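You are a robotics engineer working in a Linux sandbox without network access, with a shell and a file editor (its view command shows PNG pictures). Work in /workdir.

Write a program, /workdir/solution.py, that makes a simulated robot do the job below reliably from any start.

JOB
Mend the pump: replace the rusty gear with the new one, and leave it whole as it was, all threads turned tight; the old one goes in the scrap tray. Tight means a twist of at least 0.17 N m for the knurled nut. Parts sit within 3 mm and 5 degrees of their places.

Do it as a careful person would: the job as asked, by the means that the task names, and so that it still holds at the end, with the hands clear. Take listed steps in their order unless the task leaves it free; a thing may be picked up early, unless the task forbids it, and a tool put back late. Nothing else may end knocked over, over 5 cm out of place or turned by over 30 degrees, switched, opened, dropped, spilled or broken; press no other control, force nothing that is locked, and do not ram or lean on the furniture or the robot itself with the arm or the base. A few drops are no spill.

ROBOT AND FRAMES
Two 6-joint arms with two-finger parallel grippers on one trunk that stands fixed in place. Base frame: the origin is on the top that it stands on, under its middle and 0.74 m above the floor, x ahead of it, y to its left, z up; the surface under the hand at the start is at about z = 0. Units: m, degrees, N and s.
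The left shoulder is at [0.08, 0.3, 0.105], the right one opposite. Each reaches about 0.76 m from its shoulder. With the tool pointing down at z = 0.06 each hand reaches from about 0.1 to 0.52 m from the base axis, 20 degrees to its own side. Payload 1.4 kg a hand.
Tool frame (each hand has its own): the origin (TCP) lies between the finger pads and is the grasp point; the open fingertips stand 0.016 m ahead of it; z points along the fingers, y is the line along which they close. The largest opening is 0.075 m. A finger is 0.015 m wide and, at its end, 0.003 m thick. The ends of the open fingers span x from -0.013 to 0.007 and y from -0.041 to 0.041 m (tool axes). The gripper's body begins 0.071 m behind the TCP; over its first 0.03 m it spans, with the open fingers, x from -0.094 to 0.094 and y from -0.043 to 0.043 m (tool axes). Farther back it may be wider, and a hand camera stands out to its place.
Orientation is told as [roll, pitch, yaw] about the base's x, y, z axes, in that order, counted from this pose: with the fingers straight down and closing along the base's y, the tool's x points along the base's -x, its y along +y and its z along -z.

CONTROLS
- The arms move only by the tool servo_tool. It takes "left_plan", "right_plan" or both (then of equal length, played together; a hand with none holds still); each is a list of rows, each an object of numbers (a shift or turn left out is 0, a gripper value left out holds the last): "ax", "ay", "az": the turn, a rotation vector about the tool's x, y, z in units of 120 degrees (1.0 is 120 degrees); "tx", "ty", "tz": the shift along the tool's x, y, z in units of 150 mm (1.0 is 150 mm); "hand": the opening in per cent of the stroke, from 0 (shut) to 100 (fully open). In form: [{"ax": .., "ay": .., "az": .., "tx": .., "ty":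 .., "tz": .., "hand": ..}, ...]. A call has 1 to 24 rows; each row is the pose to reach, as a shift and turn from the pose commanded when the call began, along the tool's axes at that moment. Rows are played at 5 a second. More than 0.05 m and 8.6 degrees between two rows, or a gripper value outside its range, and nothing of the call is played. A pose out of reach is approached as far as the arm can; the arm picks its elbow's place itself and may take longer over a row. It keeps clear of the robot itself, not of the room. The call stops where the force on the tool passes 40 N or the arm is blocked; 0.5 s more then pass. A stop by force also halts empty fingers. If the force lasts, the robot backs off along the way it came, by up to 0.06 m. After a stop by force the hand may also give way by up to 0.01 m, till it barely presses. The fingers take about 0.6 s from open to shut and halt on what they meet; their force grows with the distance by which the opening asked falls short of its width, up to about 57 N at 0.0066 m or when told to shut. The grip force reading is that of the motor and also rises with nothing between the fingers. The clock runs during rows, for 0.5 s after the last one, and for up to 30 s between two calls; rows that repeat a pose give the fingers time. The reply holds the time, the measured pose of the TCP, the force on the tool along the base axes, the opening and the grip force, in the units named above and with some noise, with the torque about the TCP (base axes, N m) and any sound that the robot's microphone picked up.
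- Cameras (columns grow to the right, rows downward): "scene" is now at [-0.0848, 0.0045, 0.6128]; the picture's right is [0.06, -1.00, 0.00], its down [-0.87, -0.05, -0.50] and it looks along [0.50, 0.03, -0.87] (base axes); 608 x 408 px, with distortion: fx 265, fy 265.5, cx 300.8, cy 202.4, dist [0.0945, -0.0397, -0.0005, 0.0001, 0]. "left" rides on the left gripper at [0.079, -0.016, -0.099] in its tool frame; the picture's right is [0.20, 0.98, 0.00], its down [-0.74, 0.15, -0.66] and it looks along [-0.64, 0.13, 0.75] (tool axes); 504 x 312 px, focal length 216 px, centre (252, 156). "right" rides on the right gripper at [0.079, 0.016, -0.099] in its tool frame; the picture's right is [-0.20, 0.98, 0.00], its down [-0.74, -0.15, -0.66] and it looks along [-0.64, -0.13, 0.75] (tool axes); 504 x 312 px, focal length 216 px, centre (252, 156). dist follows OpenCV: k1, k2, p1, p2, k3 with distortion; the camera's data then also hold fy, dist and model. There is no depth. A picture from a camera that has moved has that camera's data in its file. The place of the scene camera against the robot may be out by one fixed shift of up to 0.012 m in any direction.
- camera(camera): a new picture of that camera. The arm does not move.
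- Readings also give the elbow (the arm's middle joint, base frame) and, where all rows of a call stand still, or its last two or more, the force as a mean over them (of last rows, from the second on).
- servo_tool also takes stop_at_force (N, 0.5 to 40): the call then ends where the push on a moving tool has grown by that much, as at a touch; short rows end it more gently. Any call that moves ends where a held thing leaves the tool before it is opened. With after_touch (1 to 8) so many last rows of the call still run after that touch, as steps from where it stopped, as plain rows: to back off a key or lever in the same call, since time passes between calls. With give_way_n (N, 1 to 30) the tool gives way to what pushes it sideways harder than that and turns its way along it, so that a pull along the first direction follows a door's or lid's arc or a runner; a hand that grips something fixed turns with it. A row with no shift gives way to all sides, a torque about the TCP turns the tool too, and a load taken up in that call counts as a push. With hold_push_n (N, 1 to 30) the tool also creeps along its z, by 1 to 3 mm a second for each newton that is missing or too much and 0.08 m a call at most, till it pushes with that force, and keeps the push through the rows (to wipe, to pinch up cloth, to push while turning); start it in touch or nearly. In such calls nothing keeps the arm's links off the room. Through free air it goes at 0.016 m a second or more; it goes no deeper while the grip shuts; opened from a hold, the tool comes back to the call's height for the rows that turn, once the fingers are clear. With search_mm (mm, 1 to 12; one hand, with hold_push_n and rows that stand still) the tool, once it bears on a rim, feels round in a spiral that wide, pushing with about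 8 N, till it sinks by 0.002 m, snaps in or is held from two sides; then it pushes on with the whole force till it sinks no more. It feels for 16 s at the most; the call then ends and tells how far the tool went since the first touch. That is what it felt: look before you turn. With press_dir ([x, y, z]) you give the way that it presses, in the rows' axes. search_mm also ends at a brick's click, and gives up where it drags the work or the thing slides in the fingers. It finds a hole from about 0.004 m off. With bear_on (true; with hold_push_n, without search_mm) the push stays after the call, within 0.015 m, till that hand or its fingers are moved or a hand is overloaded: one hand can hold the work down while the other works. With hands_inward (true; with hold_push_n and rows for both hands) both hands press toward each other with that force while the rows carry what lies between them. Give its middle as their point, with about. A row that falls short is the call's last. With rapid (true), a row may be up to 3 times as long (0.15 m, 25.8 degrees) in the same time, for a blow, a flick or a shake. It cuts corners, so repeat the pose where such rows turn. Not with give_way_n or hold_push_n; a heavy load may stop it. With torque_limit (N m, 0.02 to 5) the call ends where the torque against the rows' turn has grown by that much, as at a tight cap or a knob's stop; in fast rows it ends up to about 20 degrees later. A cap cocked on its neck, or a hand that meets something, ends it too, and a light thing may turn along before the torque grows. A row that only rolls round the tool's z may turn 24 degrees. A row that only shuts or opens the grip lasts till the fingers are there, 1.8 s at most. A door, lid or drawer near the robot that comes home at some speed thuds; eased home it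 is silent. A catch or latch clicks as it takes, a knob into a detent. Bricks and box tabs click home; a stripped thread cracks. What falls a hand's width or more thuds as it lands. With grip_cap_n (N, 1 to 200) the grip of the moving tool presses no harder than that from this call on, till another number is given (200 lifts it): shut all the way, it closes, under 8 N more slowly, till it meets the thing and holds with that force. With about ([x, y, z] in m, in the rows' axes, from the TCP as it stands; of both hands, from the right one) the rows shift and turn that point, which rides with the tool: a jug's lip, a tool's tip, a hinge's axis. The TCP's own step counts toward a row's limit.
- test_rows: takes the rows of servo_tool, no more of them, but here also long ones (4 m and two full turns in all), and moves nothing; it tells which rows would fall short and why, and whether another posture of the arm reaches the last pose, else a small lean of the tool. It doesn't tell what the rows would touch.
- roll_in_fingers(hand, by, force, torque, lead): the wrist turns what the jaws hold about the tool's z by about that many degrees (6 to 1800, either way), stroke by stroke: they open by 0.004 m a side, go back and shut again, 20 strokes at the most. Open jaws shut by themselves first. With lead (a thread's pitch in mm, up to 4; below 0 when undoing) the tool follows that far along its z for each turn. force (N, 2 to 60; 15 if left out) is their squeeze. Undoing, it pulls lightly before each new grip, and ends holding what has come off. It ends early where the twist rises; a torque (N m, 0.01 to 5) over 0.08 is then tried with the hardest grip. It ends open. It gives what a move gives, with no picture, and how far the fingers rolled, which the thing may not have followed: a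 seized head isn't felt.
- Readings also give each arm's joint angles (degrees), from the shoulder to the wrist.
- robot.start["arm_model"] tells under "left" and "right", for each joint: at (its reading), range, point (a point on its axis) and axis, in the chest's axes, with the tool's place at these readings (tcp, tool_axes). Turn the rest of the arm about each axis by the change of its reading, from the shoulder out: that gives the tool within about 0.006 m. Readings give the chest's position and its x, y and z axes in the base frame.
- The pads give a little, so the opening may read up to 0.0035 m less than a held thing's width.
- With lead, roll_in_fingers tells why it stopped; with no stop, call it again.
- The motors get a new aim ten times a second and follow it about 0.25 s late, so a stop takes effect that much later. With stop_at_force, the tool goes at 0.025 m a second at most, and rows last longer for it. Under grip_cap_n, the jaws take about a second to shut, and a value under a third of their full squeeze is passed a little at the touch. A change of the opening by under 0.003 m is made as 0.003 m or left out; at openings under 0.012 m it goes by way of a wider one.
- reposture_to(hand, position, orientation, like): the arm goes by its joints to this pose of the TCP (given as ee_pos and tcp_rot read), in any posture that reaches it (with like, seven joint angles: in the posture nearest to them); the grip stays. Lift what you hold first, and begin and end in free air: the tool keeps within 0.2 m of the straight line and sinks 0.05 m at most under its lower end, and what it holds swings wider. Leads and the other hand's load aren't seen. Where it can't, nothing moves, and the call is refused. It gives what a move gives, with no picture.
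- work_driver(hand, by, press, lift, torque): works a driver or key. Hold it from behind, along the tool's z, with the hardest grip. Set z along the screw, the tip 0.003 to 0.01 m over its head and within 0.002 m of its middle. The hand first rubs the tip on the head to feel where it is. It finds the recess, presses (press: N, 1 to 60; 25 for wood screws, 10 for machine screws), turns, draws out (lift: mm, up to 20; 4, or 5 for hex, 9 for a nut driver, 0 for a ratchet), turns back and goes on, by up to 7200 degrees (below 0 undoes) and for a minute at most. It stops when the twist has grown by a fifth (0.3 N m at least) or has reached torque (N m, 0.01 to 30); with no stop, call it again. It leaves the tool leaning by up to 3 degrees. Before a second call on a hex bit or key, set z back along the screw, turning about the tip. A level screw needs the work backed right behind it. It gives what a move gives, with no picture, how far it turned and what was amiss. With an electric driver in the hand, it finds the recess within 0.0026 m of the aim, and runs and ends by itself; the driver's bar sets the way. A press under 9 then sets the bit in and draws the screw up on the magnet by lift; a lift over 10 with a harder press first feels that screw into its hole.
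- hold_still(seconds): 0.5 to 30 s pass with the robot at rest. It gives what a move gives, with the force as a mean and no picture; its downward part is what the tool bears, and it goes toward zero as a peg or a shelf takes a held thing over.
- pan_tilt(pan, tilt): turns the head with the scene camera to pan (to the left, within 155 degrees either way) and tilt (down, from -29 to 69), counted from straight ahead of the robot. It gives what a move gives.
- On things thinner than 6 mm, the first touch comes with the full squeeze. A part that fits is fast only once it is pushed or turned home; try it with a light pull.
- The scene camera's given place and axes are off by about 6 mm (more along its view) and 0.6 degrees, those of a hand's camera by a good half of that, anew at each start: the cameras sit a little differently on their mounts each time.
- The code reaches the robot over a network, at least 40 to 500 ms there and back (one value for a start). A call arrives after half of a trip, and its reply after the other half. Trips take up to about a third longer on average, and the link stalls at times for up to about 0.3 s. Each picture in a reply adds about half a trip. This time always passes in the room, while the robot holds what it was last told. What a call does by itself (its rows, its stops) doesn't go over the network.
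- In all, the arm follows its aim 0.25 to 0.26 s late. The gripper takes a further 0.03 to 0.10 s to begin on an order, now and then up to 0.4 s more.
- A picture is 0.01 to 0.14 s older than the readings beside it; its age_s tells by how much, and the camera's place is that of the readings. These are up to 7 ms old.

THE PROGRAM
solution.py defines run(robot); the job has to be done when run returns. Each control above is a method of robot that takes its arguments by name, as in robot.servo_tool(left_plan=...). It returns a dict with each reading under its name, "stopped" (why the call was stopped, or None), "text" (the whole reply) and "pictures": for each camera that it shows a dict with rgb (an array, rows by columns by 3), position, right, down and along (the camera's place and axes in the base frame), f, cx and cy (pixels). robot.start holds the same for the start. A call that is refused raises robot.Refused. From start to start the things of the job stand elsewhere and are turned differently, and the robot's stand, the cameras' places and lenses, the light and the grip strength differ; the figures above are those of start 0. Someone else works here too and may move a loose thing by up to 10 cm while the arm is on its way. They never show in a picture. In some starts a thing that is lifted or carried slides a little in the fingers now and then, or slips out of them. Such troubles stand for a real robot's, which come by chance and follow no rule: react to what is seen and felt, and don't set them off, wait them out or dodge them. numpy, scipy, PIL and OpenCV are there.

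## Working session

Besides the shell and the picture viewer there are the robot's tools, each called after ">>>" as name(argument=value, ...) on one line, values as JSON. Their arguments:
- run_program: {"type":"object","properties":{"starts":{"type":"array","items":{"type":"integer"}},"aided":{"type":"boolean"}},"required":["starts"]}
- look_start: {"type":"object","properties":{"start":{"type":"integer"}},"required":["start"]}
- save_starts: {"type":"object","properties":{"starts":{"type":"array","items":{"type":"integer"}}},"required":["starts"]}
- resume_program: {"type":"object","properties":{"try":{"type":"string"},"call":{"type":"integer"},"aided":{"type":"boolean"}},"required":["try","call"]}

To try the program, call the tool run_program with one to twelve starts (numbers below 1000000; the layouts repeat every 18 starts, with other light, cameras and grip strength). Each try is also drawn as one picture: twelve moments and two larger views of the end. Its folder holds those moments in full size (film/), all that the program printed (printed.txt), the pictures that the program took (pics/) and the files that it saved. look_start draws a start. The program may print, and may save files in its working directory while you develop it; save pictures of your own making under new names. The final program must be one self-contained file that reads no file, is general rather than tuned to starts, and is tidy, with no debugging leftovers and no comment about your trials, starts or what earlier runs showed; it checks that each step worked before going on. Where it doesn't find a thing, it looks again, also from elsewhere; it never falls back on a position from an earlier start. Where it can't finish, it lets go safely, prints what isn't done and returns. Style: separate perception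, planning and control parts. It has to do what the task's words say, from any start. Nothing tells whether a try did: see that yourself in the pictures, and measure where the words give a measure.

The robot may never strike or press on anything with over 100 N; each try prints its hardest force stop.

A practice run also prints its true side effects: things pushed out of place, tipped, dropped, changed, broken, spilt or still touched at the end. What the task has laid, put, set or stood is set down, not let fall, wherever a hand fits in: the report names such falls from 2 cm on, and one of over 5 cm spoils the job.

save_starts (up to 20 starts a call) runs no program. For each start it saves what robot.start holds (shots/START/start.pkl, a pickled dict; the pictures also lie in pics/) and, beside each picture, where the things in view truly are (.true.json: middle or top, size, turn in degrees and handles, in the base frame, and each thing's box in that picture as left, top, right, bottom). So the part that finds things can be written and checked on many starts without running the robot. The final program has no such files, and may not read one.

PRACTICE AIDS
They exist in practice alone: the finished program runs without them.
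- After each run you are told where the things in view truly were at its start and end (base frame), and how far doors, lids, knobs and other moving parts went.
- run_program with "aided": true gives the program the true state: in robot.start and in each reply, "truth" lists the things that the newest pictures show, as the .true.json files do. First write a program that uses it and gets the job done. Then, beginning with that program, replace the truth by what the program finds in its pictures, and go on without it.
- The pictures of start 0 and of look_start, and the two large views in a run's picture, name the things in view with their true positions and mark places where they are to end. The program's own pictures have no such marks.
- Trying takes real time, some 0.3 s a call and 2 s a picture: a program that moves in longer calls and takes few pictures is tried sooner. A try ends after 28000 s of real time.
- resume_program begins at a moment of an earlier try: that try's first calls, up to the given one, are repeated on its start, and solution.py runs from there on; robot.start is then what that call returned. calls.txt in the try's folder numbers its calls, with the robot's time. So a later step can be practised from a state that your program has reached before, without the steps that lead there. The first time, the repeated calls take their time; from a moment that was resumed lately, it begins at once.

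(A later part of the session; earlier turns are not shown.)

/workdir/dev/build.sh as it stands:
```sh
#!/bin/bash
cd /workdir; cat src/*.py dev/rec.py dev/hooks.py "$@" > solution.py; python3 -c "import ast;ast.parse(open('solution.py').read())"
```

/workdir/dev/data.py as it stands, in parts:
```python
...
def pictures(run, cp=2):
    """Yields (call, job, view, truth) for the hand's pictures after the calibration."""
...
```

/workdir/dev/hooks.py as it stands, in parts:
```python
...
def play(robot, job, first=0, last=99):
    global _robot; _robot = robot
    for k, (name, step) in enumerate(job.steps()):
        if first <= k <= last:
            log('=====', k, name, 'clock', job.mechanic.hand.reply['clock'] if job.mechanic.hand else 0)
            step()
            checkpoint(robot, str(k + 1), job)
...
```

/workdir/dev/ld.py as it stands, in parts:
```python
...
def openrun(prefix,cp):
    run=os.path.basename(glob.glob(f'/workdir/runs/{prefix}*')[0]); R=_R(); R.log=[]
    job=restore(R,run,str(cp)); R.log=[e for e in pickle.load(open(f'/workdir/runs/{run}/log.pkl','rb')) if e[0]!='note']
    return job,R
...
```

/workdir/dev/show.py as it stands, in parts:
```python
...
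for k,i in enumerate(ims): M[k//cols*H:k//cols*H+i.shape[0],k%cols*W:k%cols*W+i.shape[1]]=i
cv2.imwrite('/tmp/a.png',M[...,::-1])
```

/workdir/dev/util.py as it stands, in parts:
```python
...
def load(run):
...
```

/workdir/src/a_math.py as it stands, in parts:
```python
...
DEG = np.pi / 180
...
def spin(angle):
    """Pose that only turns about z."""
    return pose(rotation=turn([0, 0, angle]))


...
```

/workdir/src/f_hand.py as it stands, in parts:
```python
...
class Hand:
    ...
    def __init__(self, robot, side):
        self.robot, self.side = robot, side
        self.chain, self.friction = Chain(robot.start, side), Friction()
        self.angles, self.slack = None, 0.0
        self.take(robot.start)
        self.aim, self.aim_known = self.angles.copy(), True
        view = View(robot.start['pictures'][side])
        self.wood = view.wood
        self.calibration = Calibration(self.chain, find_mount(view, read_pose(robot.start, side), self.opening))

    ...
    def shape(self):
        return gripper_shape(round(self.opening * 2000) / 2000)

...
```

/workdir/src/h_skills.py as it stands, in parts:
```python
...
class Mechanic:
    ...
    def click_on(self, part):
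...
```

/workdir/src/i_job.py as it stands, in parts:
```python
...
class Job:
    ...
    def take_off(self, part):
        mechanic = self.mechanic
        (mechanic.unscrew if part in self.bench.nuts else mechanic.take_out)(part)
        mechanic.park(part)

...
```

```bash
cd /workdir && for s in 6 7 10 16; do echo "=== $s"; tail -n 22 runs/025_start$s/log.txt | cut -c1-330; done
```

```text
=== 6
23 drawn 31.0 2.61 [ -6.6   5.7 -23.2] 
24 STOP heard: pop | stopped in row 9 (left hand): the held thing left the tool; the commanded pose is now the measured one STOPPED:stopped in row 9 (left hand): the held thing left the tool; the commanded pose is now the measured one
24 SLIPPED sprocket 0.0 heard: pop | stopped in row 9 (left hand): the held thing left the tool; the commanded pose is now the measured one STOPPED:stopped in row 9 (left hand): the held thing left the tool; the commanded pose is now the measured one
24 TROUBLE the sprocket slipped from the fingers _out
    self.draw_out(part, 65 * MM if part is self.bench.sprocket else 25 * MM)
    ~~~~~~~~~~~~~^^^^^^^^^^^^^^^^^^^^^^^^^^^^^^^^^^^^^^^^^^^^^^^^^^^^^^^^^^^
  File "solution.py", line 1656, in draw_out
    self.move(moved(start, up * lift), 0.025, free=False, ease=True)
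    ~~~~~~~~~^^^^^^^^^^^^^^^^^^^^^^^^^^^^^^^^^^^^^^^^^^^^^^^^^^^^^^^
  File "solution.py", line 1490, in move
    self.check_hold()
    ~~~~~~~~~~~~~~~^^
  File "solution.py", line 1486, in check_hold
    raise Slipped(f'the {self.held.name} slipped from the fingers')
<run_path>.Slipped: the sprocket slipped from the fingers

24 CHECKPOINT trouble call 24
24 slip at [287.5  160.73 114.17]
25 T:(412,106,-3 y-99 t153)
27 travelled 3 rows [-2.21 -2.71 -2.21  0.02  0.24 -0.23]
28 T:
29 T:
=== 7
137 drawn 24.0 19.06 [ 0.1 -0.2 -5.2] 
138 STOP stopped in row 5 (left hand): the held thing left the tool; the commanded pose is now the measured one STOPPED:stopped in row 5 (left hand): the held thing left the tool; the commanded pose is now the measured one
138 SLIPPED wear plate 0.0 stopped in row 5 (left hand): the held thing left the tool; the commanded pose is now the measured one STOPPED:stopped in row 5 (left hand): the held thing left the tool; the commanded pose is now the measured one
138 TROUBLE the wear plate slipped from the fingers ut
    self.draw_out(part, 65 * MM if part is self.bench.sprocket else 25 * MM)
    ~~~~~~~~~~~~~^^^^^^^^^^^^^^^^^^^^^^^^^^^^^^^^^^^^^^^^^^^^^^^^^^^^^^^^^^^
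  File "solution.py", line 1656, in draw_out
    self.move(moved(start, up * lift), 0.025, free=False, ease=True)
    ~~~~~~~~~^^^^^^^^^^^^^^^^^^^^^^^^^^^^^^^^^^^^^^^^^^^^^^^^^^^^^^^
  File "solution.py", line 1490, in move
    self.check_hold()
    ~~~~~~~~~~~~~~~^^
  File "solution.py", line 1486, in check_hold
    raise Slipped(f'the {self.held.name} slipped from the fingers')
<run_path>.Slipped: the wear plate slipped from the fingers

138 CHECKPOINT trouble call 138
138 slip at [283.25 155.51  81.3 ]
139 T:(290,150,46 y-90 t0)
141 travelled 7 rows [ 0.04 -0.3   2.37 -0.16 -0.01  0.29]
142 T:(290,150,46 y-90 t0)
143 T:(290,150,46 y-90 t0)
=== 10
  File "solution.py", line 1915, in play_on
    try: step()
         ~~~~^^
  File "solution.py", line 1833, in take_off
    mechanic.park(part)
    ~~~~~~~~~~~~~^^^^^^
  File "solution.py", line 1595, in park
    self.travel(moved(place @ inv(self.hold), UP * 0.03))
    ~~~~~~~~~~~^^^^^^^^^^^^^^^^^^^^^^^^^^^^^^^^^^^^^^^^^^
  File "solution.py", line 1498, in travel
    self.check_hold()
    ~~~~~~~~~~~~~~~^^
  File "solution.py", line 1486, in check_hold
    raise Slipped(f'the {self.held.name} slipped from the fingers')
<run_path>.Slipped: the first nut slipped from the fingers

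62 CHECKPOINT trouble call 62
62 slip at [321.35 177.04  99.78]
63 T:(473,235,0 y149 t180) (340,100,61 y-90 t0)
65 travelled 11 rows [-4.18  0.07  1.29 -0.12  0.17  0.34]
66 T:(473,235,0 y149 t180) (340,100,61 y-90 t0)
67 T:(340,100,61 y-90 t0)
=== 16
  File "solution.py", line 1915, in play_on
    try: step()
         ~~~~^^
  File "solution.py", line 1711, in click_on
    self.put_in(part, seat, 3 * MM)
    ~~~~~~~~~~~^^^^^^^^^^^^^^^^^^^^
  File "solution.py", line 1674, in put_in
    self.travel(tool(height + 16 * MM))
    ~~~~~~~~~~~^^^^^^^^^^^^^^^^^^^^^^^^
  File "solution.py", line 1498, in travel
    self.check_hold()
    ~~~~~~~~~~~~~~~^^
  File "solution.py", line 1486, in check_hold
    raise Slipped(f'the {self.held.name} slipped from the fingers')
<run_path>.Slipped: the sprocket slipped from the fingers

384 CHECKPOINT trouble call 384
384 slip at [364.58 164.55 102.05]
385 T:(325,164,59 y-83 t49)
387 travelled 17 rows [-0.34  1.74  0.85  0.34 -0.11  0.08]
388 T:(325,164,59 y-83 t49)
389 T:(325,164,59 y-83 t49)
```

```bash
cd /workdir && tail -n 75 runs/025_start12/log.txt | cut -c1-250; echo; tail -n 25 runs/025_start13/log.txt | cut -c1-250
```

```text
366    held at [  0.65 -47.94  87.5 ] 1.02 hold [-0.73  0.34 26.91] T:(340,100,61 y16 t0) (339,1,89 y48 t1)
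366    pump 0.56 [-0.34 -0.97  0.   -0.02 -0.03  0.02]
368    in hand second nut 0.6 [-0.19  0.25  0.05  0.04  0.03 -0.16] 0.61 [-0.38  0.29  0.31  0.1   0.03 -0.39]
368    held at [ -0.65 -49.72  77.12] 0.26 hold [-0.6   0.34 26.93] T:(340,100,61 y16 t0) (339,-1,79 y48 t0)
368    pump 0.56 [-0.54 -1.22  0.52 -0.05 -0.01  0.05]
372    settled [ 1.82 -0.8   0.64 -0.05 -0.42  0.11] 3
373    down 67.5 [ 0.2   0.85  7.59  0.15 -0.11 -0.01] [ 6.  -5.2  1.6] 
374    down 65.5 [ 0.09  0.77  5.18  0.16 -0.02  0.08] [ 3.1 -2.6  4.9] 
375    stroke -6.86 2.18 at [-0.58  0.19  4.1 ] o 24.5 F [-5.7  7.2 -2.5] M [-0.06 -0.08  0.08] lag -0.26 672.0 
376    stroke 63.14 4.94 at [-1.04 -0.59  5.19] o 23.9 F [ 5.6 -2.9  0.8] M [ 0.07  0.28 -0.07] lag 0.14 675.5 
377    stroke -6.86 1.94 at [0.01 0.09 4.92] o 23.8 F [-5.2  6.1  0.3] M [-0.04 -0.1   0.08] lag -0.52 677.2 
378    stroke 63.14 4.7 at [-0.84 -0.09  4.8 ] o 24.8 F [ 5.7 -3.5  1.4] M [ 0.05  0.4  -0.12] lag 0.24 680.6 
379    stroke -6.86 1.7 at [0.43 0.18 4.14] o 24.8 F [-3.8  5.7 -0.6] M [ 0.02 -0.1   0.09] lag -0.8 682.8 
380    stroke 63.14 4.45 at [-0.23  0.33  5.19] o 23.2 F [ 3.3 -2.3  0.2] M [ 0.02  0.12 -0.03] lag 0.4 686.4 
381    stroke -6.86 1.45 at [0.92 0.08 4.73] o 23.2 F [-5.6  5.4  0. ] M [ 0.17 -0.02  0.07] lag -0.66 688.2 
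382    stroke 63.14 4.21 at [-0.74 -0.59  4.17] o 24.9 F [ 5.1 -3.2  1.8] M [ 0.    0.15 -0.08] lag 0.37 691.4 
383    stroke -6.86 1.21 at [-0.18  0.17  3.63] o 24.9 F [-5.3  5.2 -0.2] M [-0.1  -0.14  0.13] lag -0.62 693.6 
384    stroke 63.14 3.97 at [-0.2   0.93  4.98] o 23.0 F [ 4.2 -3.9  0.8] M [ 0.    0.16 -0.06] lag 0.67 697.0 
385    stroke -6.86 0.97 at [ 1.62 -0.03  4.43] o 23.0 F [-5.8  6.4  0.3] M [-0.16 -0.18  0.08] lag -0.36 698.8 
386    stroke 63.14 3.72 at [-0.43 -0.09  3.19] o 24.9 F [ 2.5 -2.8 -0.4] M [-0.06  0.02 -0.01] lag 0.3 702.2 
387    stroke -16.86 0.72 at [0.07 0.22 3.12] o 24.8 F [-5.8  5.  -0.3] M [ 0.23 -0.05  0.07] lag -0.91 704.3 
388    stroke 63.14 3.45 at [-0.31  0.23  3.37] o 24.5 F [ 3.4 -2.2  1. ] M [ 0.07  0.17 -0.05] lag 0.54 707.8 
389    stroke -16.86 0.45 at [ 0.57 -0.18  2.93] o 24.4 F [-5.9  6.  -0.5] M [-0.06 -0.12  0.06] lag -0.51 709.5 
390    stroke 63.14 3.17 at [-0.13  0.02  2.46] o 23.5 F [ 4.7 -4.2  1.6] M [ 0.    0.1  -0.04] lag 0.29 712.9 
391    stroke -16.86 0.17 at [0.77 0.21 2.32] o 23.4 F [-0.6  0.9  1.8] M [0.09 0.07 0.07] lag -0.58 714.7 
392    stroke 63.14 2.89 at [-1.34 -1.45  3.35] o 24.2 F [ 4.7 -2.8  1.2] M [0.05 0.05 0.  ] lag 0.71 718.0 
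393    stroke -16.86 -0.11 at [-0.62  0.81  2.69] o 24.1 F [-7.2  6.8 -0.4] M [-0.18 -0.04  0.11] lag -0.7 719.8 
394    stroke 63.14 2.61 at [-0.12  0.63  2.33] o 24.8 F [ 4.6 -2.6  2.4] M [-0.04  0.09 -0.02] lag 0.61 723.2 
395    stroke -16.86 -0.39 at [ 1.07 -0.07  2.11] o 24.8 F [-9.6 11.4 -0.3] M [-0.02 -0.22  0.07] lag -0.8 725.0 
396    stroke 63.14 2.34 at [-0.23 -0.17  1.82] o 24.6 F [ 4.  -2.9  1.9] M [-0.02 -0.01 -0.02] lag 0.64 728.4 
397    stroke -16.86 -0.66 at [0.49 0.8  1.92] o 24.6 F [-4.1  4.4 -0.8] M [-0.06 -0.14  0.04] lag -1.0 730.2 
398    stroke 63.14 2.06 at [-0.3   0.53  1.34] o 23.2 F [ 5.1 -2.4  0.8] M [-0.04  0.07 -0.01] lag 0.4 733.6 
399    stroke -16.86 -0.94 at [1.48 0.3  0.64] o 23.2 F [-5.8  5.4  0.1] M [ 0.01 -0.06  0.1 ] lag -0.89 735.4 
400    stroke 63.14 1.78 at [-1.05 -1.37  2.68] o 24.2 F [ 2.9 -2.5 -0.2] M [ 0.16  0.26 -0.03] lag 0.13 738.8 
401    stroke -16.86 -1.22 at [0.38 1.04 2.2 ] o 24.2 F [-1.8  1.2  0.4] M [ 0.12 -0.12  0.07] lag -0.71 740.6 
402    stroke 63.14 1.5 at [0.49 0.66 2.11] o 24.8 F [ 4.2 -2.5  1.7] M [-0.04 -0.02 -0.06] lag 1.09 744.0 
403    stroke -16.86 -1.5 at [1.79 0.6  1.45] o 24.8 F [-5.5  4.3  0.5] M [ 0.29 -0.01  0.04] lag -0.83 745.8 
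404    stroke 63.14 1.22 at [-0.21  0.44  0.24] o 24.6 F [ 4.2 -1.6  1. ] M [-0.06  0.06 -0.06] lag 0.67 749.4 
405    stroke -16.86 -1.78 at [ 1.9   0.6  -0.07] o 24.6 F [-6.9  4.8 -0.2] M [ 0.08 -0.1   0.1 ] lag -0.44 751.2 
406    stroke 63.14 0.95 at [0.1  0.83 1.24] o 23.2 F [ 4.5 -2.4  2.2] M [ 0.04  0.15 -0.09] lag 0.53 754.6 
407    stroke -16.86 -2.05 at [ 1.58 -0.29  1.04] o 23.1 F [-4.   5.  -0.2] M [0.24 0.03 0.06] lag -0.88 756.3 
408    stroke 63.14 0.67 at [0.19 0.94 0.83] o 24.2 F [ 4.4 -2.1  0.8] M [ 0.07  0.21 -0.04] lag 0.71 759.8 
409    stroke -26.86 -2.33 at [ 1.93 -0.21  0.69] o 24.1 F [-0.2  1.4  0.3] M [ 0.1  -0.09  0.14] lag -0.85 761.6 
410    stroke 63.14 0.36 at [-1.14 -1.36  1.12] o 24.1 F [ 3.1 -2.9  1.8] M [ 0.05  0.11 -0.01] lag 0.58 765.0 
411    stroke -26.86 -2.64 at [0.45 0.91 0.95] o 23.9 F [-4.5  3.8 -0.5] M [-0.01 -0.09  0.09] lag -0.65 766.8 
412    stroke 63.14 0.04 at [-0.31  0.22  0.05] o 23.2 F [ 4.4 -2.6 -0.2] M [-0.01  0.17 -0.07] lag 0.39 770.2 
413    stroke -26.86 -2.96 at [ 1.86  0.5  -0.03] o 23.2 F [ 0.6 -1.5  1.1] M [ 0.44 -0.27  0.07] lag -0.67 772.0 
414    stroke 63.14 -0.27 at [ 0.09  0.64 -1.  ] o 23.2 F [ 3.3 -2.4  1.4] M [-0.05  0.09 -0.08] lag 0.7 775.3 
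415    stroke -26.86 -3.27 at [ 1.42 -0.29 -1.26] o 23.2 F [-6.3  6.2 -0.5] M [-0.08 -0.24  0.08] lag -0.54 777.1 
416    stroke 63.14 -0.58 at [-0.11  0.43 -0.5 ] o 23.1 F [ 4.7 -2.4  0.8] M [-0.01  0.14 -0.06] lag 0.72 780.5 
417    stroke -26.86 -3.58 at [ 1.73 -0.29 -0.53] o 23.0 F [-3.3  1.7  0.1] M [ 0.31 -0.13  0.11] lag -0.63 782.3 
418    stroke 63.14 -0.89 at [-0.    0.52 -1.2 ] o 23.1 F [ 2.7 -2.9  1.9] M [-0.12 -0.15 -0.01] lag 0.52 785.7 
419    stroke 43.14 -3.89 at [ 1.71  1.33 -1.4 ] o 23.0 F [-2.2 -0.3 -0.6] M [-0.08 -0.4   0.08] lag -0.25 786.9 
420    stroke 23.14 -3.89 at [ 1.55  0.69 -1.47] o 23.0 F [-6.   5.5  0. ] M [-0.02 -0.16  0.05] lag -0.42 788.1 
421    stroke 3.14 -3.89 at [ 1.86  0.4  -1.41] o 23.0 F [-5.1  3.2 -0.3] M [0.17 0.18 0.06] lag -0.84 789.3 
422    stroke -16.86 -3.89 at [ 1.37 -0.39 -1.42] o 23.0 F [-6.6  7.   0.4] M [-0.02 -0.16  0.1 ] lag -0.59 790.5 
423    stroke -26.86 -3.89 at [ 1.75 -0.2  -1.42] o 23.0 F [-1.9  1.6 -0.6] M [ 0.17 -0.01  0.07] lag -0.94 791.6 
424    stroke 63.14 -1.21 at [-0.1   0.41 -1.48] o 23.0 F [ 5.2 -3.3  1.5] M [-0.25 -0.07  0.01] lag 0.37 795.0 
425    stroke 43.14 -4.21 at [ 1.51  1.33 -2.1 ] o 23.0 F [-7.3  5.8  0.1] M [-0.31 -0.55  0.08] lag -0.03 796.2 
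426    stroke 23.14 -4.21 at [ 1.54  0.67 -1.65] o 23.0 F [-5.1  5.2  0.1] M [ 0.   -0.11  0.09] lag -0.2 797.4 
427    stroke 3.14 -4.21 at [ 1.95  0.4  -1.54] o 23.0 F [0.4 1.7 0.4] M [-0.26 -0.13  0.1 ] lag -0.31 798.5 
428    stroke -16.86 -4.21 at [ 1.19 -0.4  -1.89] o 23.0 F [-6.2  6.1 -0.7] M [-0.16 -0.25  0.09] lag -0.79 799.7 
429    stroke -36.86 -4.21 at [ 1.78 -0.23 -1.85] o 23.0 F [-5.2  4.3 -0.6] M [0.14 0.01 0.07] lag -0.79 800.9 
429 TROUBLE the second nut does not get tight Traceback (most recent call last):
  File "solution.py", line 1915, in play_on
    try: step()
         ~~~~^^
  File "solution.py", line 1779, in screw_on
    self.tighten(nut, self.height_in_pump() - nut.seat[2, 3], last)
    ~~~~~~~~~~~~^^^^^^^^^^^^^^^^^^^^^^^^^^^^^^^^^^^^^^^^^^^^^^^^^^^
  File "solution.py", line 1804, in tighten
    raise Trouble(f'the {nut.name} does not get tight')
<run_path>.Trouble: the second nut does not get tight

429 CHECKPOINT trouble call 429

105    pump 0.57 [-0.55 -0.77  0.3  -0.18  0.26 -0.1 ]
107    settled [-0.04 -0.71 -1.37 -0.13 -0.09  0.22] 0
108 closed on cover 49.6 49.9
109 drawn 12.0 9.24 [-1.7  3.2 -5.8] 
110 drawn 24.0 17.66 [-0.7 -0.7 -5.4] 
111 drawn 31.0 25.17 [-2.4  0.8 -6.2] 
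112 drawn 43.0 35.17 [ 0.9 -0.6 -5.4] 
113 drawn 50.0 43.16 [-1.2 -0.1 -5.5] 
115 travelled 41 rows [ 2.83 -3.11  6.47 -0.68 -1.24 -0.07]
116    in hand cover 0.64 [-0.52 -0.12  0.08 -0.07  0.14  0.19] 0.64 [-0.53 -0.11  0.09 -0.11  0.13  0.19]
116    held at [-12.09 230.4   40.9 ] 1.28 hold [-4.16 -0.08 19.44] T:(330,379,41 y91 t1)
116    spot ribbed rest 0.39 [390.28 382.69  -2.11  -0.71] [ 22.74   9.65  -2.11  -0.02  -0.97 179.6 ] T:(370,385,0 y-90 t0)
116 TROUBLE a pose is out of reach   File "solution.py", line 1584, in lower
    self.move(moved(tool, UP * height), 0.025, free=False)
    ~~~~~~~~~^^^^^^^^^^^^^^^^^^^^^^^^^^^^^^^^^^^^^^^^^^^^^
  File "solution.py", line 1489, in move
    whole = self.hand.go(target, speed, free, ease)
  File "solution.py", line 1125, in go
    return self.follow(self.line(self.pose, target, speed, ease), None if opening is None else {0: opening}, free)
                       ~~~~~~~~~^^^^^^^^^^^^^^^^^^^^^^^^^^^^^^^^
  File "solution.py", line 1121, in line
    raise Trouble('a pose is out of reach')
<run_path>.Trouble: a pose is out of reach

116 CHECKPOINT trouble call 116
```

```bash
cd /workdir && cat > /tmp/s.py <<'E'
import sys,glob,cv2,numpy as np,pickle
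items=[a.split(':') for a in sys.argv[2:]]; cols=int(sys.argv[1])
ims=[]
for run,n in items:
    log=[e for e in pickle.load(open(glob.glob(f'/workdir/runs/{run}/log.pkl')[0],'rb')) if e[0]!='note']
    n=int(n); cam=log[n][1].get('camera','scene'); im=log[n][2]['pictures'][cam]['rgb']
    if cam!='scene': im=im[::-1,::-1]
    im=np.ascontiguousarray(((im/255.)**.7*255).astype('u1'))
    cv2.putText(im,f'{run}:{n}',(4,16),cv2.FONT_HERSHEY_SIMPLEX,.5,(255,255,0),1,cv2.LINE_AA);ims.append(im)
H=max(i.shape[0] for i in ims);W=max(i.shape[1] for i in ims);rows=-(-len(ims)//cols)
M=np.zeros((rows*H,cols*W,3),'u1')
for k,i in enumerate(ims): M[k//cols*H:k//cols*H+i.shape[0],k%cols*W:k%cols*W+i.shape[1]]=i
cv2.imwrite('/tmp/a.png',M[...,::-1])
E
cp /tmp/s.py dev/s.py; python3 dev/s.py 3 025_start6:25 025_start6:28 025_start6:29 025_start10:63 025_start10:66 025_start10:67 025_start16:385 025_start16:388 025_start16:389
```

```text
(no output)
```

View /tmp/a.png

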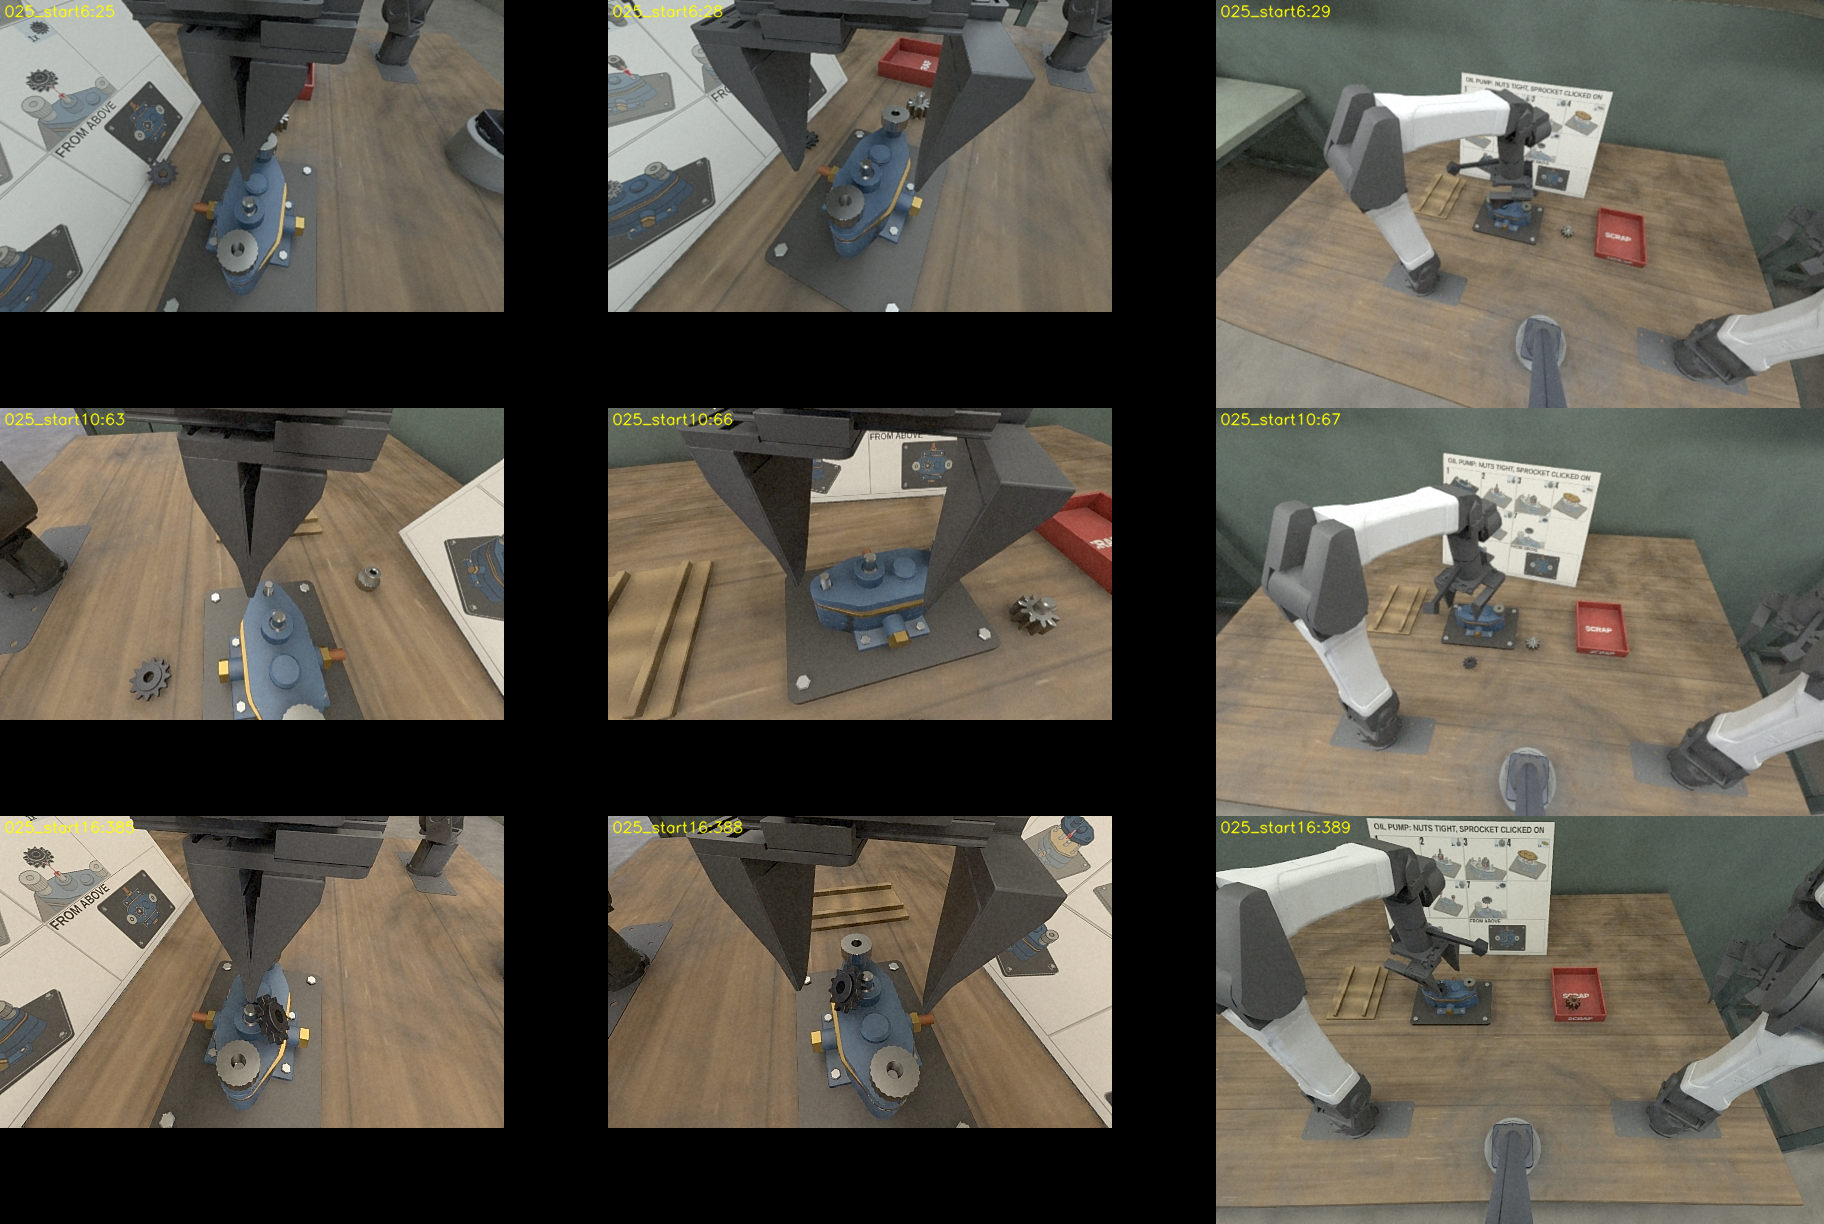

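```bash
cd /workdir && ls runs/025_start6 runs/025_start10 | head -60; cat runs/025_start6/calls.txt | tail -12 | cut -c1-200; python3 - <<'E'
import pickle
for run,ns in (('025_start6',(22,23,24)),('025_start7',(137,138)),('025_start10',(60,61,62)),('025_start16',(383,384))):
    log=[e for e in pickle.load(open(f'/workdir/runs/{run}/log.pkl','rb')) if e[0]!='note']
    for n in ns:
        name,kw,r=log[n]
        print(run,n,name,len(kw.get('left_plan',[])),{k:v for k,v in kw.items() if k!='left_plan'},r.get('clock'),r.get('left_ee_pos'),r.get('left_opening'),r.get('left_finger_force'))
    print(log[ns[-1]][2]['text'])
E
```

```text
runs/025_start10:
calls.txt
cp_1.pkl
cp_2.pkl
cp_3.pkl
cp_4.pkl
cp_trouble.pkl
film
film.png
log.pkl
log.txt
pics
printed.txt
solution.py

runs/025_start6:
calls.txt
cp_1.pkl
cp_2.pkl
cp_3.pkl
cp_trouble.pkl
film
film.png
log.pkl
log.txt
pics
printed.txt
solution.py
18 32.0 s servo_tool
19 33.2 s servo_tool
20 35.1 s servo_tool
21 36.6 s servo_tool
22 38.5 s servo_tool
23 40.7 s servo_tool
24 43.5 s servo_tool
25 43.8 s camera
26 44.9 s reposture_to
27 46.5 s servo_tool
28 46.8 s camera
29 47.2 s camera
025_start6 22 servo_tool 6 {} 38.5 [0.2892, 0.1594, 0.0916] 0.033 55.7
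025_start6 23 servo_tool 7 {} 40.7 [0.2902, 0.1612, 0.0925] 0.033 55.8
025_start6 24 servo_tool 9 {} 43.5 [0.2915, 0.1563, 0.1301] 0.0 39.7
clock: 43.5
left_ee_pos: [0.2915, 0.1563, 0.1301]
left_tcp_rot: [2.7, -0.8, -88.8]
left_force: [3.7, -1.3, 0.7]
left_moment: [-0.12, -0.02, -0.04]
left_opening: 0.0
left_finger_force: 39.7
left_joint angles: [39.6, 3.4, 0.0, 99.9, 74.2, 91.1, -49.2]
left_elbow: [0.087, 0.2769, 0.3688]
right_ee_pos: [0.2462, -0.4372, 0.1236]
right_tcp_rot: [-0.5, -0.3, -35.5]
right_force: [2.8, -1.6, 1.3]
right_moment: [0.02, 0.06, -0.01]
right_opening: 0.075
right_finger_force: 0.1
right_joint angles: [-36.0, 0.4, 0.0, 104.4, 74.9, 90.5, -0.4]
right_elbow: [0.078, -0.313, 0.3689]
left joints allow a turn about the tool's z of: [70.0, -180.0]
chest position: [0.0001, -0.0, 0.1051]
chest axes: [[1.0, 0.0, 0.0], [0.0, 1.0, 0.0], [0.0, 0.0, 1.0]]
head pan, tilt: [14.9, 53.2]
heard: pop
stopped in row 9 (left hand): the held thing left the tool; the commanded pose is now the measured one
025_start7 137 servo_tool 5 {} 313.1 [0.2866, 0.1455, 0.079] 0.0556 50.2
025_start7 138 servo_tool 5 {} 315.1 [0.2853, 0.1433, 0.0954] 0.0 36.6
clock: 315.1
left_ee_pos: [0.2853, 0.1433, 0.0954]
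left_tcp_rot: [1.0, -2.6, -87.3]
left_force: [0.3, -0.4, -0.7]
left_moment: [0.01, -0.01, 0.03]
left_opening: 0.0
left_finger_force: 36.6
left_joint angles: [40.8, 4.9, 0.0, 105.8, 66.8, 88.8, -46.5]
left_elbow: [0.092, 0.2719, 0.3681]
right_ee_pos: [0.2479, -0.4363, 0.1247]
right_tcp_rot: [-0.5, -0.9, -35.3]
right_force: [0.9, 0.8, 0.4]
right_moment: [0.02, -0.02, -0.04]
right_opening: 0.0751
right_finger_force: 0.0
right_joint angles: [-35.6, 0.1, 0.0, 104.5, 74.6, 90.5, -0.2]
right_elbow: [0.077, -0.3122, 0.3691]
left joints allow a turn about the tool's z of: [70.0, -180.0]
chest position: [0.0001, 0.0, 0.105]
chest axes: [[1.0, 0.0, 0.0], [0.0, 1.0, 0.0], [0.0, 0.0, 1.0]]
head pan, tilt: [18.3, 53.2]
stopped in row 5 (left hand): the held thing left the tool; the commanded pose is now the measured one
025_start10 60 servo_tool 17 {'rapid': True} 163.7 [0.3359, 0.1984, 0.0935] 0.0233 59.7
025_start10 61 servo_tool 11 {'rapid': True} 166.8 [0.3426, 0.1997, 0.114] 0.0233 59.6
025_start10 62 servo_tool 17 {'rapid': False} 169.3 [0.3238, 0.168, 0.1318] 0.0 41.5
clock: 169.3
left_ee_pos: [0.3238, 0.168, 0.1318]
left_tcp_rot: [-0.4, 4.4, 73.9]
left_force: [-0.2, 0.9, 0.0]
left_moment: [-0.01, -0.01, 0.01]
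left_opening: 0.0
left_finger_force: 41.5
left_joint angles: [15.5, 3.6, 0.0, 100.3, 75.9, 85.6, 89.4]
left_elbow: [0.095, 0.29, 0.3691]
right_ee_pos: [0.2443, -0.4367, 0.1257]
right_tcp_rot: [-0.5, -0.3, -35.2]
right_force: [-0.1, 0.9, -1.0]
right_moment: [-0.03, -0.01, 0.02]
right_opening: 0.075
right_finger_force: 0.1
right_joint angles: [-36.1, 0.0, 0.0, 104.4, 75.3, 90.5, -0.8]
right_elbow: [0.0759, -0.312, 0.3691]
left joints allow a turn about the tool's z of: [220.0, -20.0]
chest position: [-0.0001, 0.0002, 0.1049]
chest axes: [[1.0, 0.0, 0.0], [0.0, 1.0, 0.0], [0.0, 0.0, 1.0]]
head pan, tilt: [6.4, 52.6]
stopped in row 5 (left hand): the held thing left the tool; the commanded pose is now the measured one
025_start16 383 camera 0 {'camera': 'left'} None None None None
025_start16 384 servo_tool 14 {'rapid': False} 759.8 [0.3445, 0.1768, 0.1186] 0.0 41.9
clock: 759.8
left_ee_pos: [0.3445, 0.1768, 0.1186]
left_tcp_rot: [-5.1, 3.7, -91.4]
left_force: [0.0, 0.0, 0.0]
left_moment: [0.0, -0.04, -0.04]
left_opening: 0.0
left_finger_force: 41.9
left_joint angles: [30.9, 18.3, 0.0, 85.7, 82.2, 90.7, -60.3]
left_elbow: [0.148, 0.2471, 0.356]
right_ee_pos: [0.2465, -0.4376, 0.1262]
right_tcp_rot: [-0.4, -0.6, -35.1]
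right_force: [0.5, -0.6, 0.2]
right_moment: [0.02, -0.01, 0.04]
right_opening: 0.0749
right_finger_force: 0.0
right_joint angles: [-36.0, 0.2, 0.0, 104.0, 75.1, 90.4, -0.9]
right_elbow: [0.0769, -0.312, 0.369]
left joints allow a turn about the tool's z of: [50.0, -190.0]
chest position: [-0.0001, 0.0001, 0.1048]
chest axes: [[1.0, 0.0, 0.0], [0.0, 1.0, 0.0], [0.0, 0.0, 1.0]]
head pan, tilt: [0.0, 58.1]
stopped in row 14 (left hand): the held thing left the tool; the commanded pose is now the measured one
```

```bash
cd /workdir && python3 - <<'E'
import pickle,json
log=[e for e in pickle.load(open(f'/workdir/runs/025_start16/log.pkl','rb')) if e[0]!='note']
for t in log[388][2]['truth']: print(json.dumps(t))
log=[e for e in pickle.load(open(f'/workdir/runs/025_start6/log.pkl','rb')) if e[0]!='note']
for t in log[25][2]['truth']: print(json.dumps(t))
print(log[0][2]['arm_model']['left'])
E
grep -h "in hand" runs/025_start*/log.txt runs/023_start*/log.txt | python3 -c "
import sys,re,numpy as np
for l in sys.stdin:
    m=re.findall(r'\[([^\]]*)\]',l); a=np.array(m[1].split(),float)
    if np.abs(a[:3]).max()>2.5 or np.abs(a[3:]).max()>4: print(l.strip())
" | head -50
```

```text
{"name": "long drive gear", "centre": [0.34, 0.165, 0.056], "size": [0.036, 0.034, 0.06], "yaw": -90.0, "tilt": 0, "foot_top_z": [0.026, 0.086]}
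{"name": "new gear", "centre": [0.34, 0.135, 0.044], "size": [0.036, 0.034, 0.035], "yaw": -179.0, "tilt": 0, "foot_top_z": [0.026, 0.061]}
{"name": "brass wear plate", "centre": [0.34, 0.15, 0.049], "size": [0.126, 0.056, 0.005], "yaw": -90.0, "tilt": 0, "foot_top_z": [0.046, 0.051]}
{"name": "pump cover", "centre": [0.34, 0.15, 0.062], "size": [0.126, 0.05, 0.022], "yaw": -90.0, "tilt": 0, "foot_top_z": [0.051, 0.073]}
{"name": "knurled nut", "centre": [0.34, 0.2, 0.073], "size": [0.024, 0.024, 0.024], "yaw": 168.0, "tilt": 0, "foot_top_z": [0.061, 0.085]}
{"name": "knurled nut", "centre": [0.34, 0.1, 0.073], "size": [0.024, 0.024, 0.024], "yaw": 147.0, "tilt": 0, "foot_top_z": [0.061, 0.085]}
{"name": "drive sprocket", "centre": [0.325, 0.164, 0.076], "size": [0.034, 0.034, 0.011], "yaw": -83.0, "tilt": 49, "foot_top_z": [0.059, 0.093]}
{"name": "rusty gear", "centre": [0.333, -0.148, 0.022], "size": [0.036, 0.034, 0.035], "yaw": -1.0, "tilt": 0, "foot_top_z": [0.004, 0.039]}
{"name": "scrap tray", "top": [0.36, -0.16, 0.004], "size": [0.108, 0.138], "yaw": -90.0}
{"name": "leaflet", "centre": [0.599, 0.116, 0.133], "size": [0.42, 0.193, 0.265], "yaw": -90.0, "tilt": 0, "foot_top_z": [0.0, 0.265]}
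{"name": "ribbed rest", "centre": [0.37, 0.385, 0.009], "size": [0.11, 0.16, 0.017], "yaw": -90.0, "tilt": 0, "foot_top_z": [0.0, 0.017]}
{"name": "scrap tray", "centre": [0.36, -0.16, 0.015], "size": [0.12, 0.15, 0.03], "yaw": -90.0, "tilt": 0, "foot_top_z": [0.0, 0.03]}
{"name": "long drive gear", "centre": [0.29, 0.165, 0.056], "size": [0.036, 0.034, 0.06], "yaw": -91.0, "tilt": 0, "foot_top_z": [0.026, 0.086]}
{"name": "new gear", "centre": [0.287, -0.022, 0.018], "size": [0.036, 0.034, 0.035], "yaw": -128.0, "tilt": 0, "foot_top_z": [0.0, 0.035]}
{"name": "brass wear plate", "centre": [0.29, 0.15, 0.049], "size": [0.126, 0.056, 0.005], "yaw": -90.0, "tilt": 0, "foot_top_z": [0.046, 0.051]}
{"name": "pump cover", "centre": [0.29, 0.15, 0.062], "size": [0.126, 0.05, 0.022], "yaw": -90.0, "tilt": 0, "foot_top_z": [0.051, 0.073]}
{"name": "knurled nut", "centre": [0.29, 0.2, 0.073], "size": [0.024, 0.024, 0.024], "yaw": -90.0, "tilt": 0, "foot_top_z": [0.061, 0.085]}
{"name": "knurled nut", "centre": [0.29, 0.1, 0.073], "size": [0.024, 0.024, 0.024], "yaw": -90.0, "tilt": 0, "foot_top_z": [0.061, 0.085]}
{"name": "drive sprocket", "centre": [0.412, 0.106, 0.01], "size": [0.034, 0.034, 0.011], "yaw": -99.0, "tilt": 153, "foot_top_z": [-0.003, 0.024]}
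{"name": "scrap tray", "top": [0.31, -0.16, 0.004], "size": [0.108, 0.138], "yaw": -90.0}
{"name": "leaflet", "centre": [0.519, 0.154, 0.133], "size": [0.42, 0.193, 0.265], "yaw": -90.0, "tilt": 0, "foot_top_z": [0.0, 0.265]}
{"name": "ribbed rest", "centre": [0.32, 0.385, 0.009], "size": [0.11, 0.16, 0.017], "yaw": -90.0, "tilt": 0, "foot_top_z": [0.0, 0.017]}
{"name": "scrap tray", "centre": [0.31, -0.16, 0.015], "size": [0.12, 0.15, 0.03], "yaw": -90.0, "tilt": 0, "foot_top_z": [0.0, 0.03]}
{'at': [0.57, 25.2, 0.01, 76.66, 78.9, 89.49, 0.64], 'range': [[-148.0, 173.0], [-88.0, 118.0], [0.0, 0.0], [2.0, 175.0], [-88.0, 88.0], [2.0, 178.0], [-118.0, 118.0]], 'point': [[0.06, 0.3, -0.0409], [0.08, 0.2998, 0.0], [0.08, 0.2998, 0.0], [0.1924, 0.2987, 0.2389], [0.4445, 0.2961, 0.2473], [0.483, 0.2958, 0.1728], [0.443, 0.2959, 0.138]], 'axis': [[0.0, 0.0, -1.0], [0.01, 1.0, 0.0], [0.0, 0.0, 0.0], [0.01, 1.0, 0.0], [0.01, 1.0, 0.0], [0.9999, -0.01, -0.0132], [0.0133, 0.0088, 0.9999]], 'slides': [False, False, False, False, False, False, False], 'tcp': [0.3973, 0.2947, 0.0076], 'tool_axes': [[-0.9999, -0.0012, 0.0133], [-0.0013, 1.0, -0.0088], [-0.0133, -0.0088, -0.9999]]}
28    in hand sprocket 0.43 [-0.11 -0.04  0.19  0.05 -0.32 -0.47] 0.47 [-0.74  0.01  0.97 -0.13 -4.76  0.21]
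65    in hand first nut 0.58 [-2.01 -0.   -0.01  0.1  -0.62  0.08] 0.6 [-2.68  0.06  0.68  0.13 -0.97  0.34]
98    in hand second nut 0.52 [ 1.32 -0.17  1.02  0.01 -0.69  0.03] 0.68 [-1.2   0.12  4.21 -0.01 -1.96 -0.27]
195    in hand wear plate 0.4 [ 1.63 -0.15  1.92 -0.12  0.27 -0.81] 0.71 [ 0.76  0.12  6.56 -0.31 -4.13  0.07]
26    in hand sprocket 0.4 [ 0.87 -0.12  0.43 -0.04 -0.22  0.58] 0.46 [ 0.12 -0.12  1.41 -0.08 -4.33  0.28]
26    in hand sprocket 0.45 [ 0.76 -0.14  0.37  0.01 -0.01 -0.52] 0.52 [ 0.32 -0.1   0.99 -0.15 -4.26  0.09]
```

```bash
cd /workdir && python3 - <<'E'
import pickle,cv2,numpy as np
log=[e for e in pickle.load(open(f'/workdir/runs/025_start16/log.pkl','rb')) if e[0]!='note']
ims=[]
def crop(run,n,x,y,r=32,s=6):
    log=[e for e in pickle.load(open(f'/workdir/runs/{run}/log.pkl','rb')) if e[0]!='note']
    im=log[n][2]['pictures']['left']['rgb'][::-1,::-1][y-r:y+r,x-r:x+r]
    return cv2.resize(((im/255.)**.6*255).astype('u1'),None,fx=s,fy=s,interpolation=cv2.INTER_CUBIC)
ims=[crop('025_start6',25,162,174),crop('025_start10',63,150,270),crop('025_start10',63,369,170),crop('025_start16',385,268,203),crop('025_start16',388,245,172),crop('025_start10',63,278,214),crop('025_start6',25,250,208),crop('025_start10',66,260,160)]
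cv2.imwrite('/tmp/a.png',np.vstack([np.hstack(ims[:4]),np.hstack(ims[4:])])[...,::-1])
E
```

```text
(no output)
```

View /tmp/a.png

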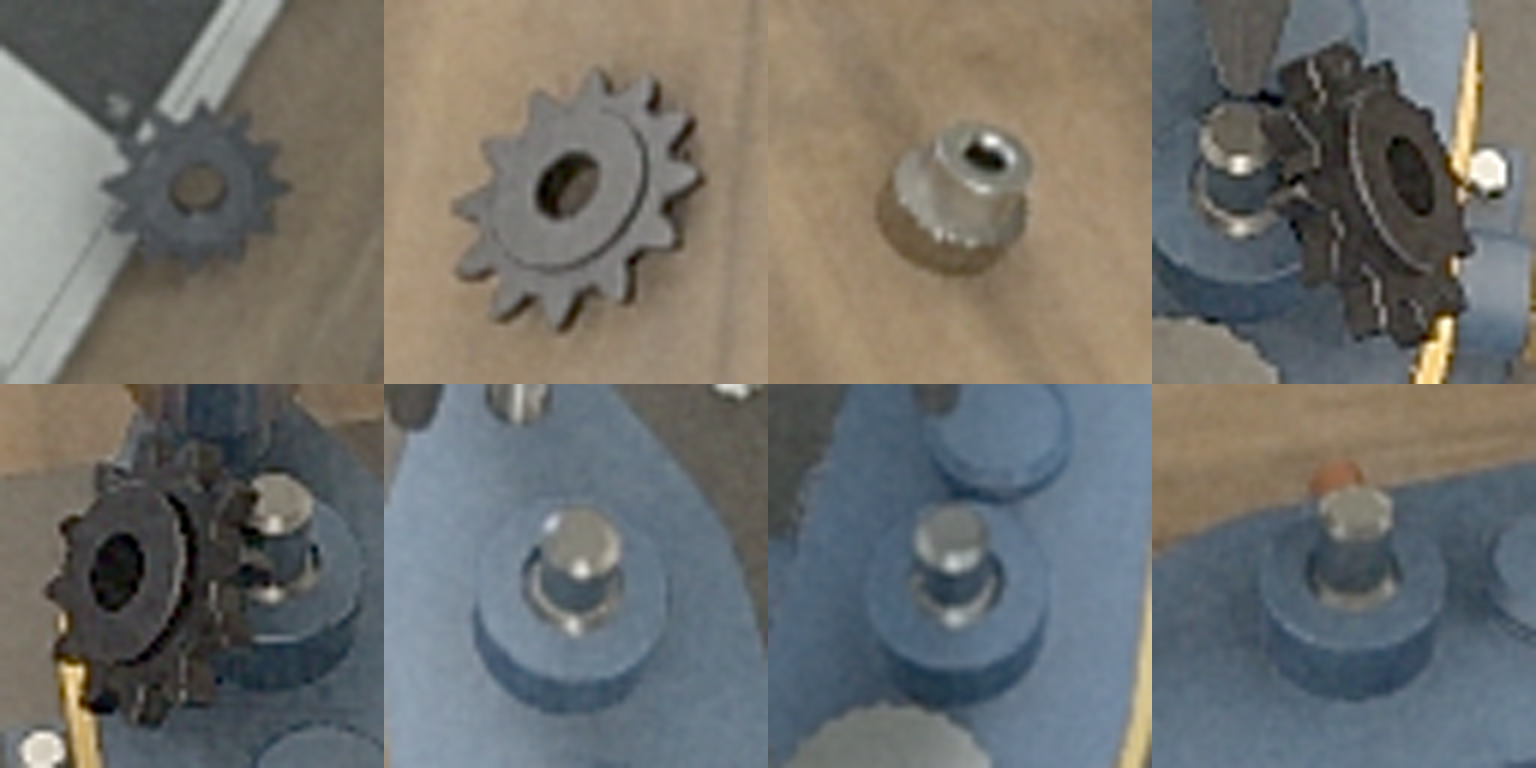

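```bash
cd /workdir
cat > dev/m.py <<'E'
def main(robot):
    job = Job(robot); M = job.mechanic; S = job.bench.sprocket
    play(robot, job, 0, 1)
    for turned in (90, 45, 45):
        log('##### turn', turned)
        job.take_off(S)
        S.seat = S.seat @ spin(turned * DEG)
        try: M.click_on(S)
        except Trouble as t:
            log('TROUBLE', t); return
E
dev/build.sh dev/m.py
```

```text
(no output)
```

>>> run_program(starts=[2], aided=true)

```text
start 2: the program ran to its end; ended at 196 s after 155 calls; force stops 0; side effects: none; picture: runs/026_start2/film.png
truly, at the start (base frame, m): new gear middle [0.362, 0.007, 0.018], turned 58.0 degrees; brass wear plate middle [0.34, 0.15, 0.049], turned -90.0 degrees; pump cover middle [0.34, 0.15, 0.062], turned -90.0 degrees; knurled nut middle [0.34, 0.2, 0.073], turned -90.0 degrees; knurled nut middle [0.34, 0.1, 0.073], turned -90.0 degrees; drive sprocket middle [0.34, 0.165, 0.079], turned -90.0 degrees; scrap tray top [0.36, -0.16, 0.004], turned -90.0 degrees; ribbed rest middle [0.37, 0.385, 0.009], turned -90.0 degrees; scrap tray middle [0.36, -0.16, 0.015], turned -90.0 degrees; leaflet middle [0.632, 0.069, 0.133], turned -91.0 degrees
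truly, at the end (base frame, m): long drive gear middle [0.34, 0.165, 0.056], turned -90.0 degrees; new gear middle [0.362, 0.007, 0.018], turned 58.0 degrees; brass wear plate middle [0.34, 0.15, 0.049], turned -90.0 degrees; pump cover middle [0.34, 0.15, 0.062], turned -90.0 degrees; knurled nut middle [0.34, 0.2, 0.073], turned -90.0 degrees; knurled nut middle [0.34, 0.1, 0.073], turned -90.0 degrees; drive sprocket middle [0.34, 0.165, 0.079], turned 90.0 degrees; scrap tray top [0.36, -0.16, 0.004], turned -90.0 degrees; ribbed rest middle [0.37, 0.385, 0.009], turned -90.0 degrees; leaflet middle [0.632, 0.069, 0.133], turned -91.0 degrees; scrap tray middle [0.36, -0.16, 0.015], turned -90.0 degrees
```

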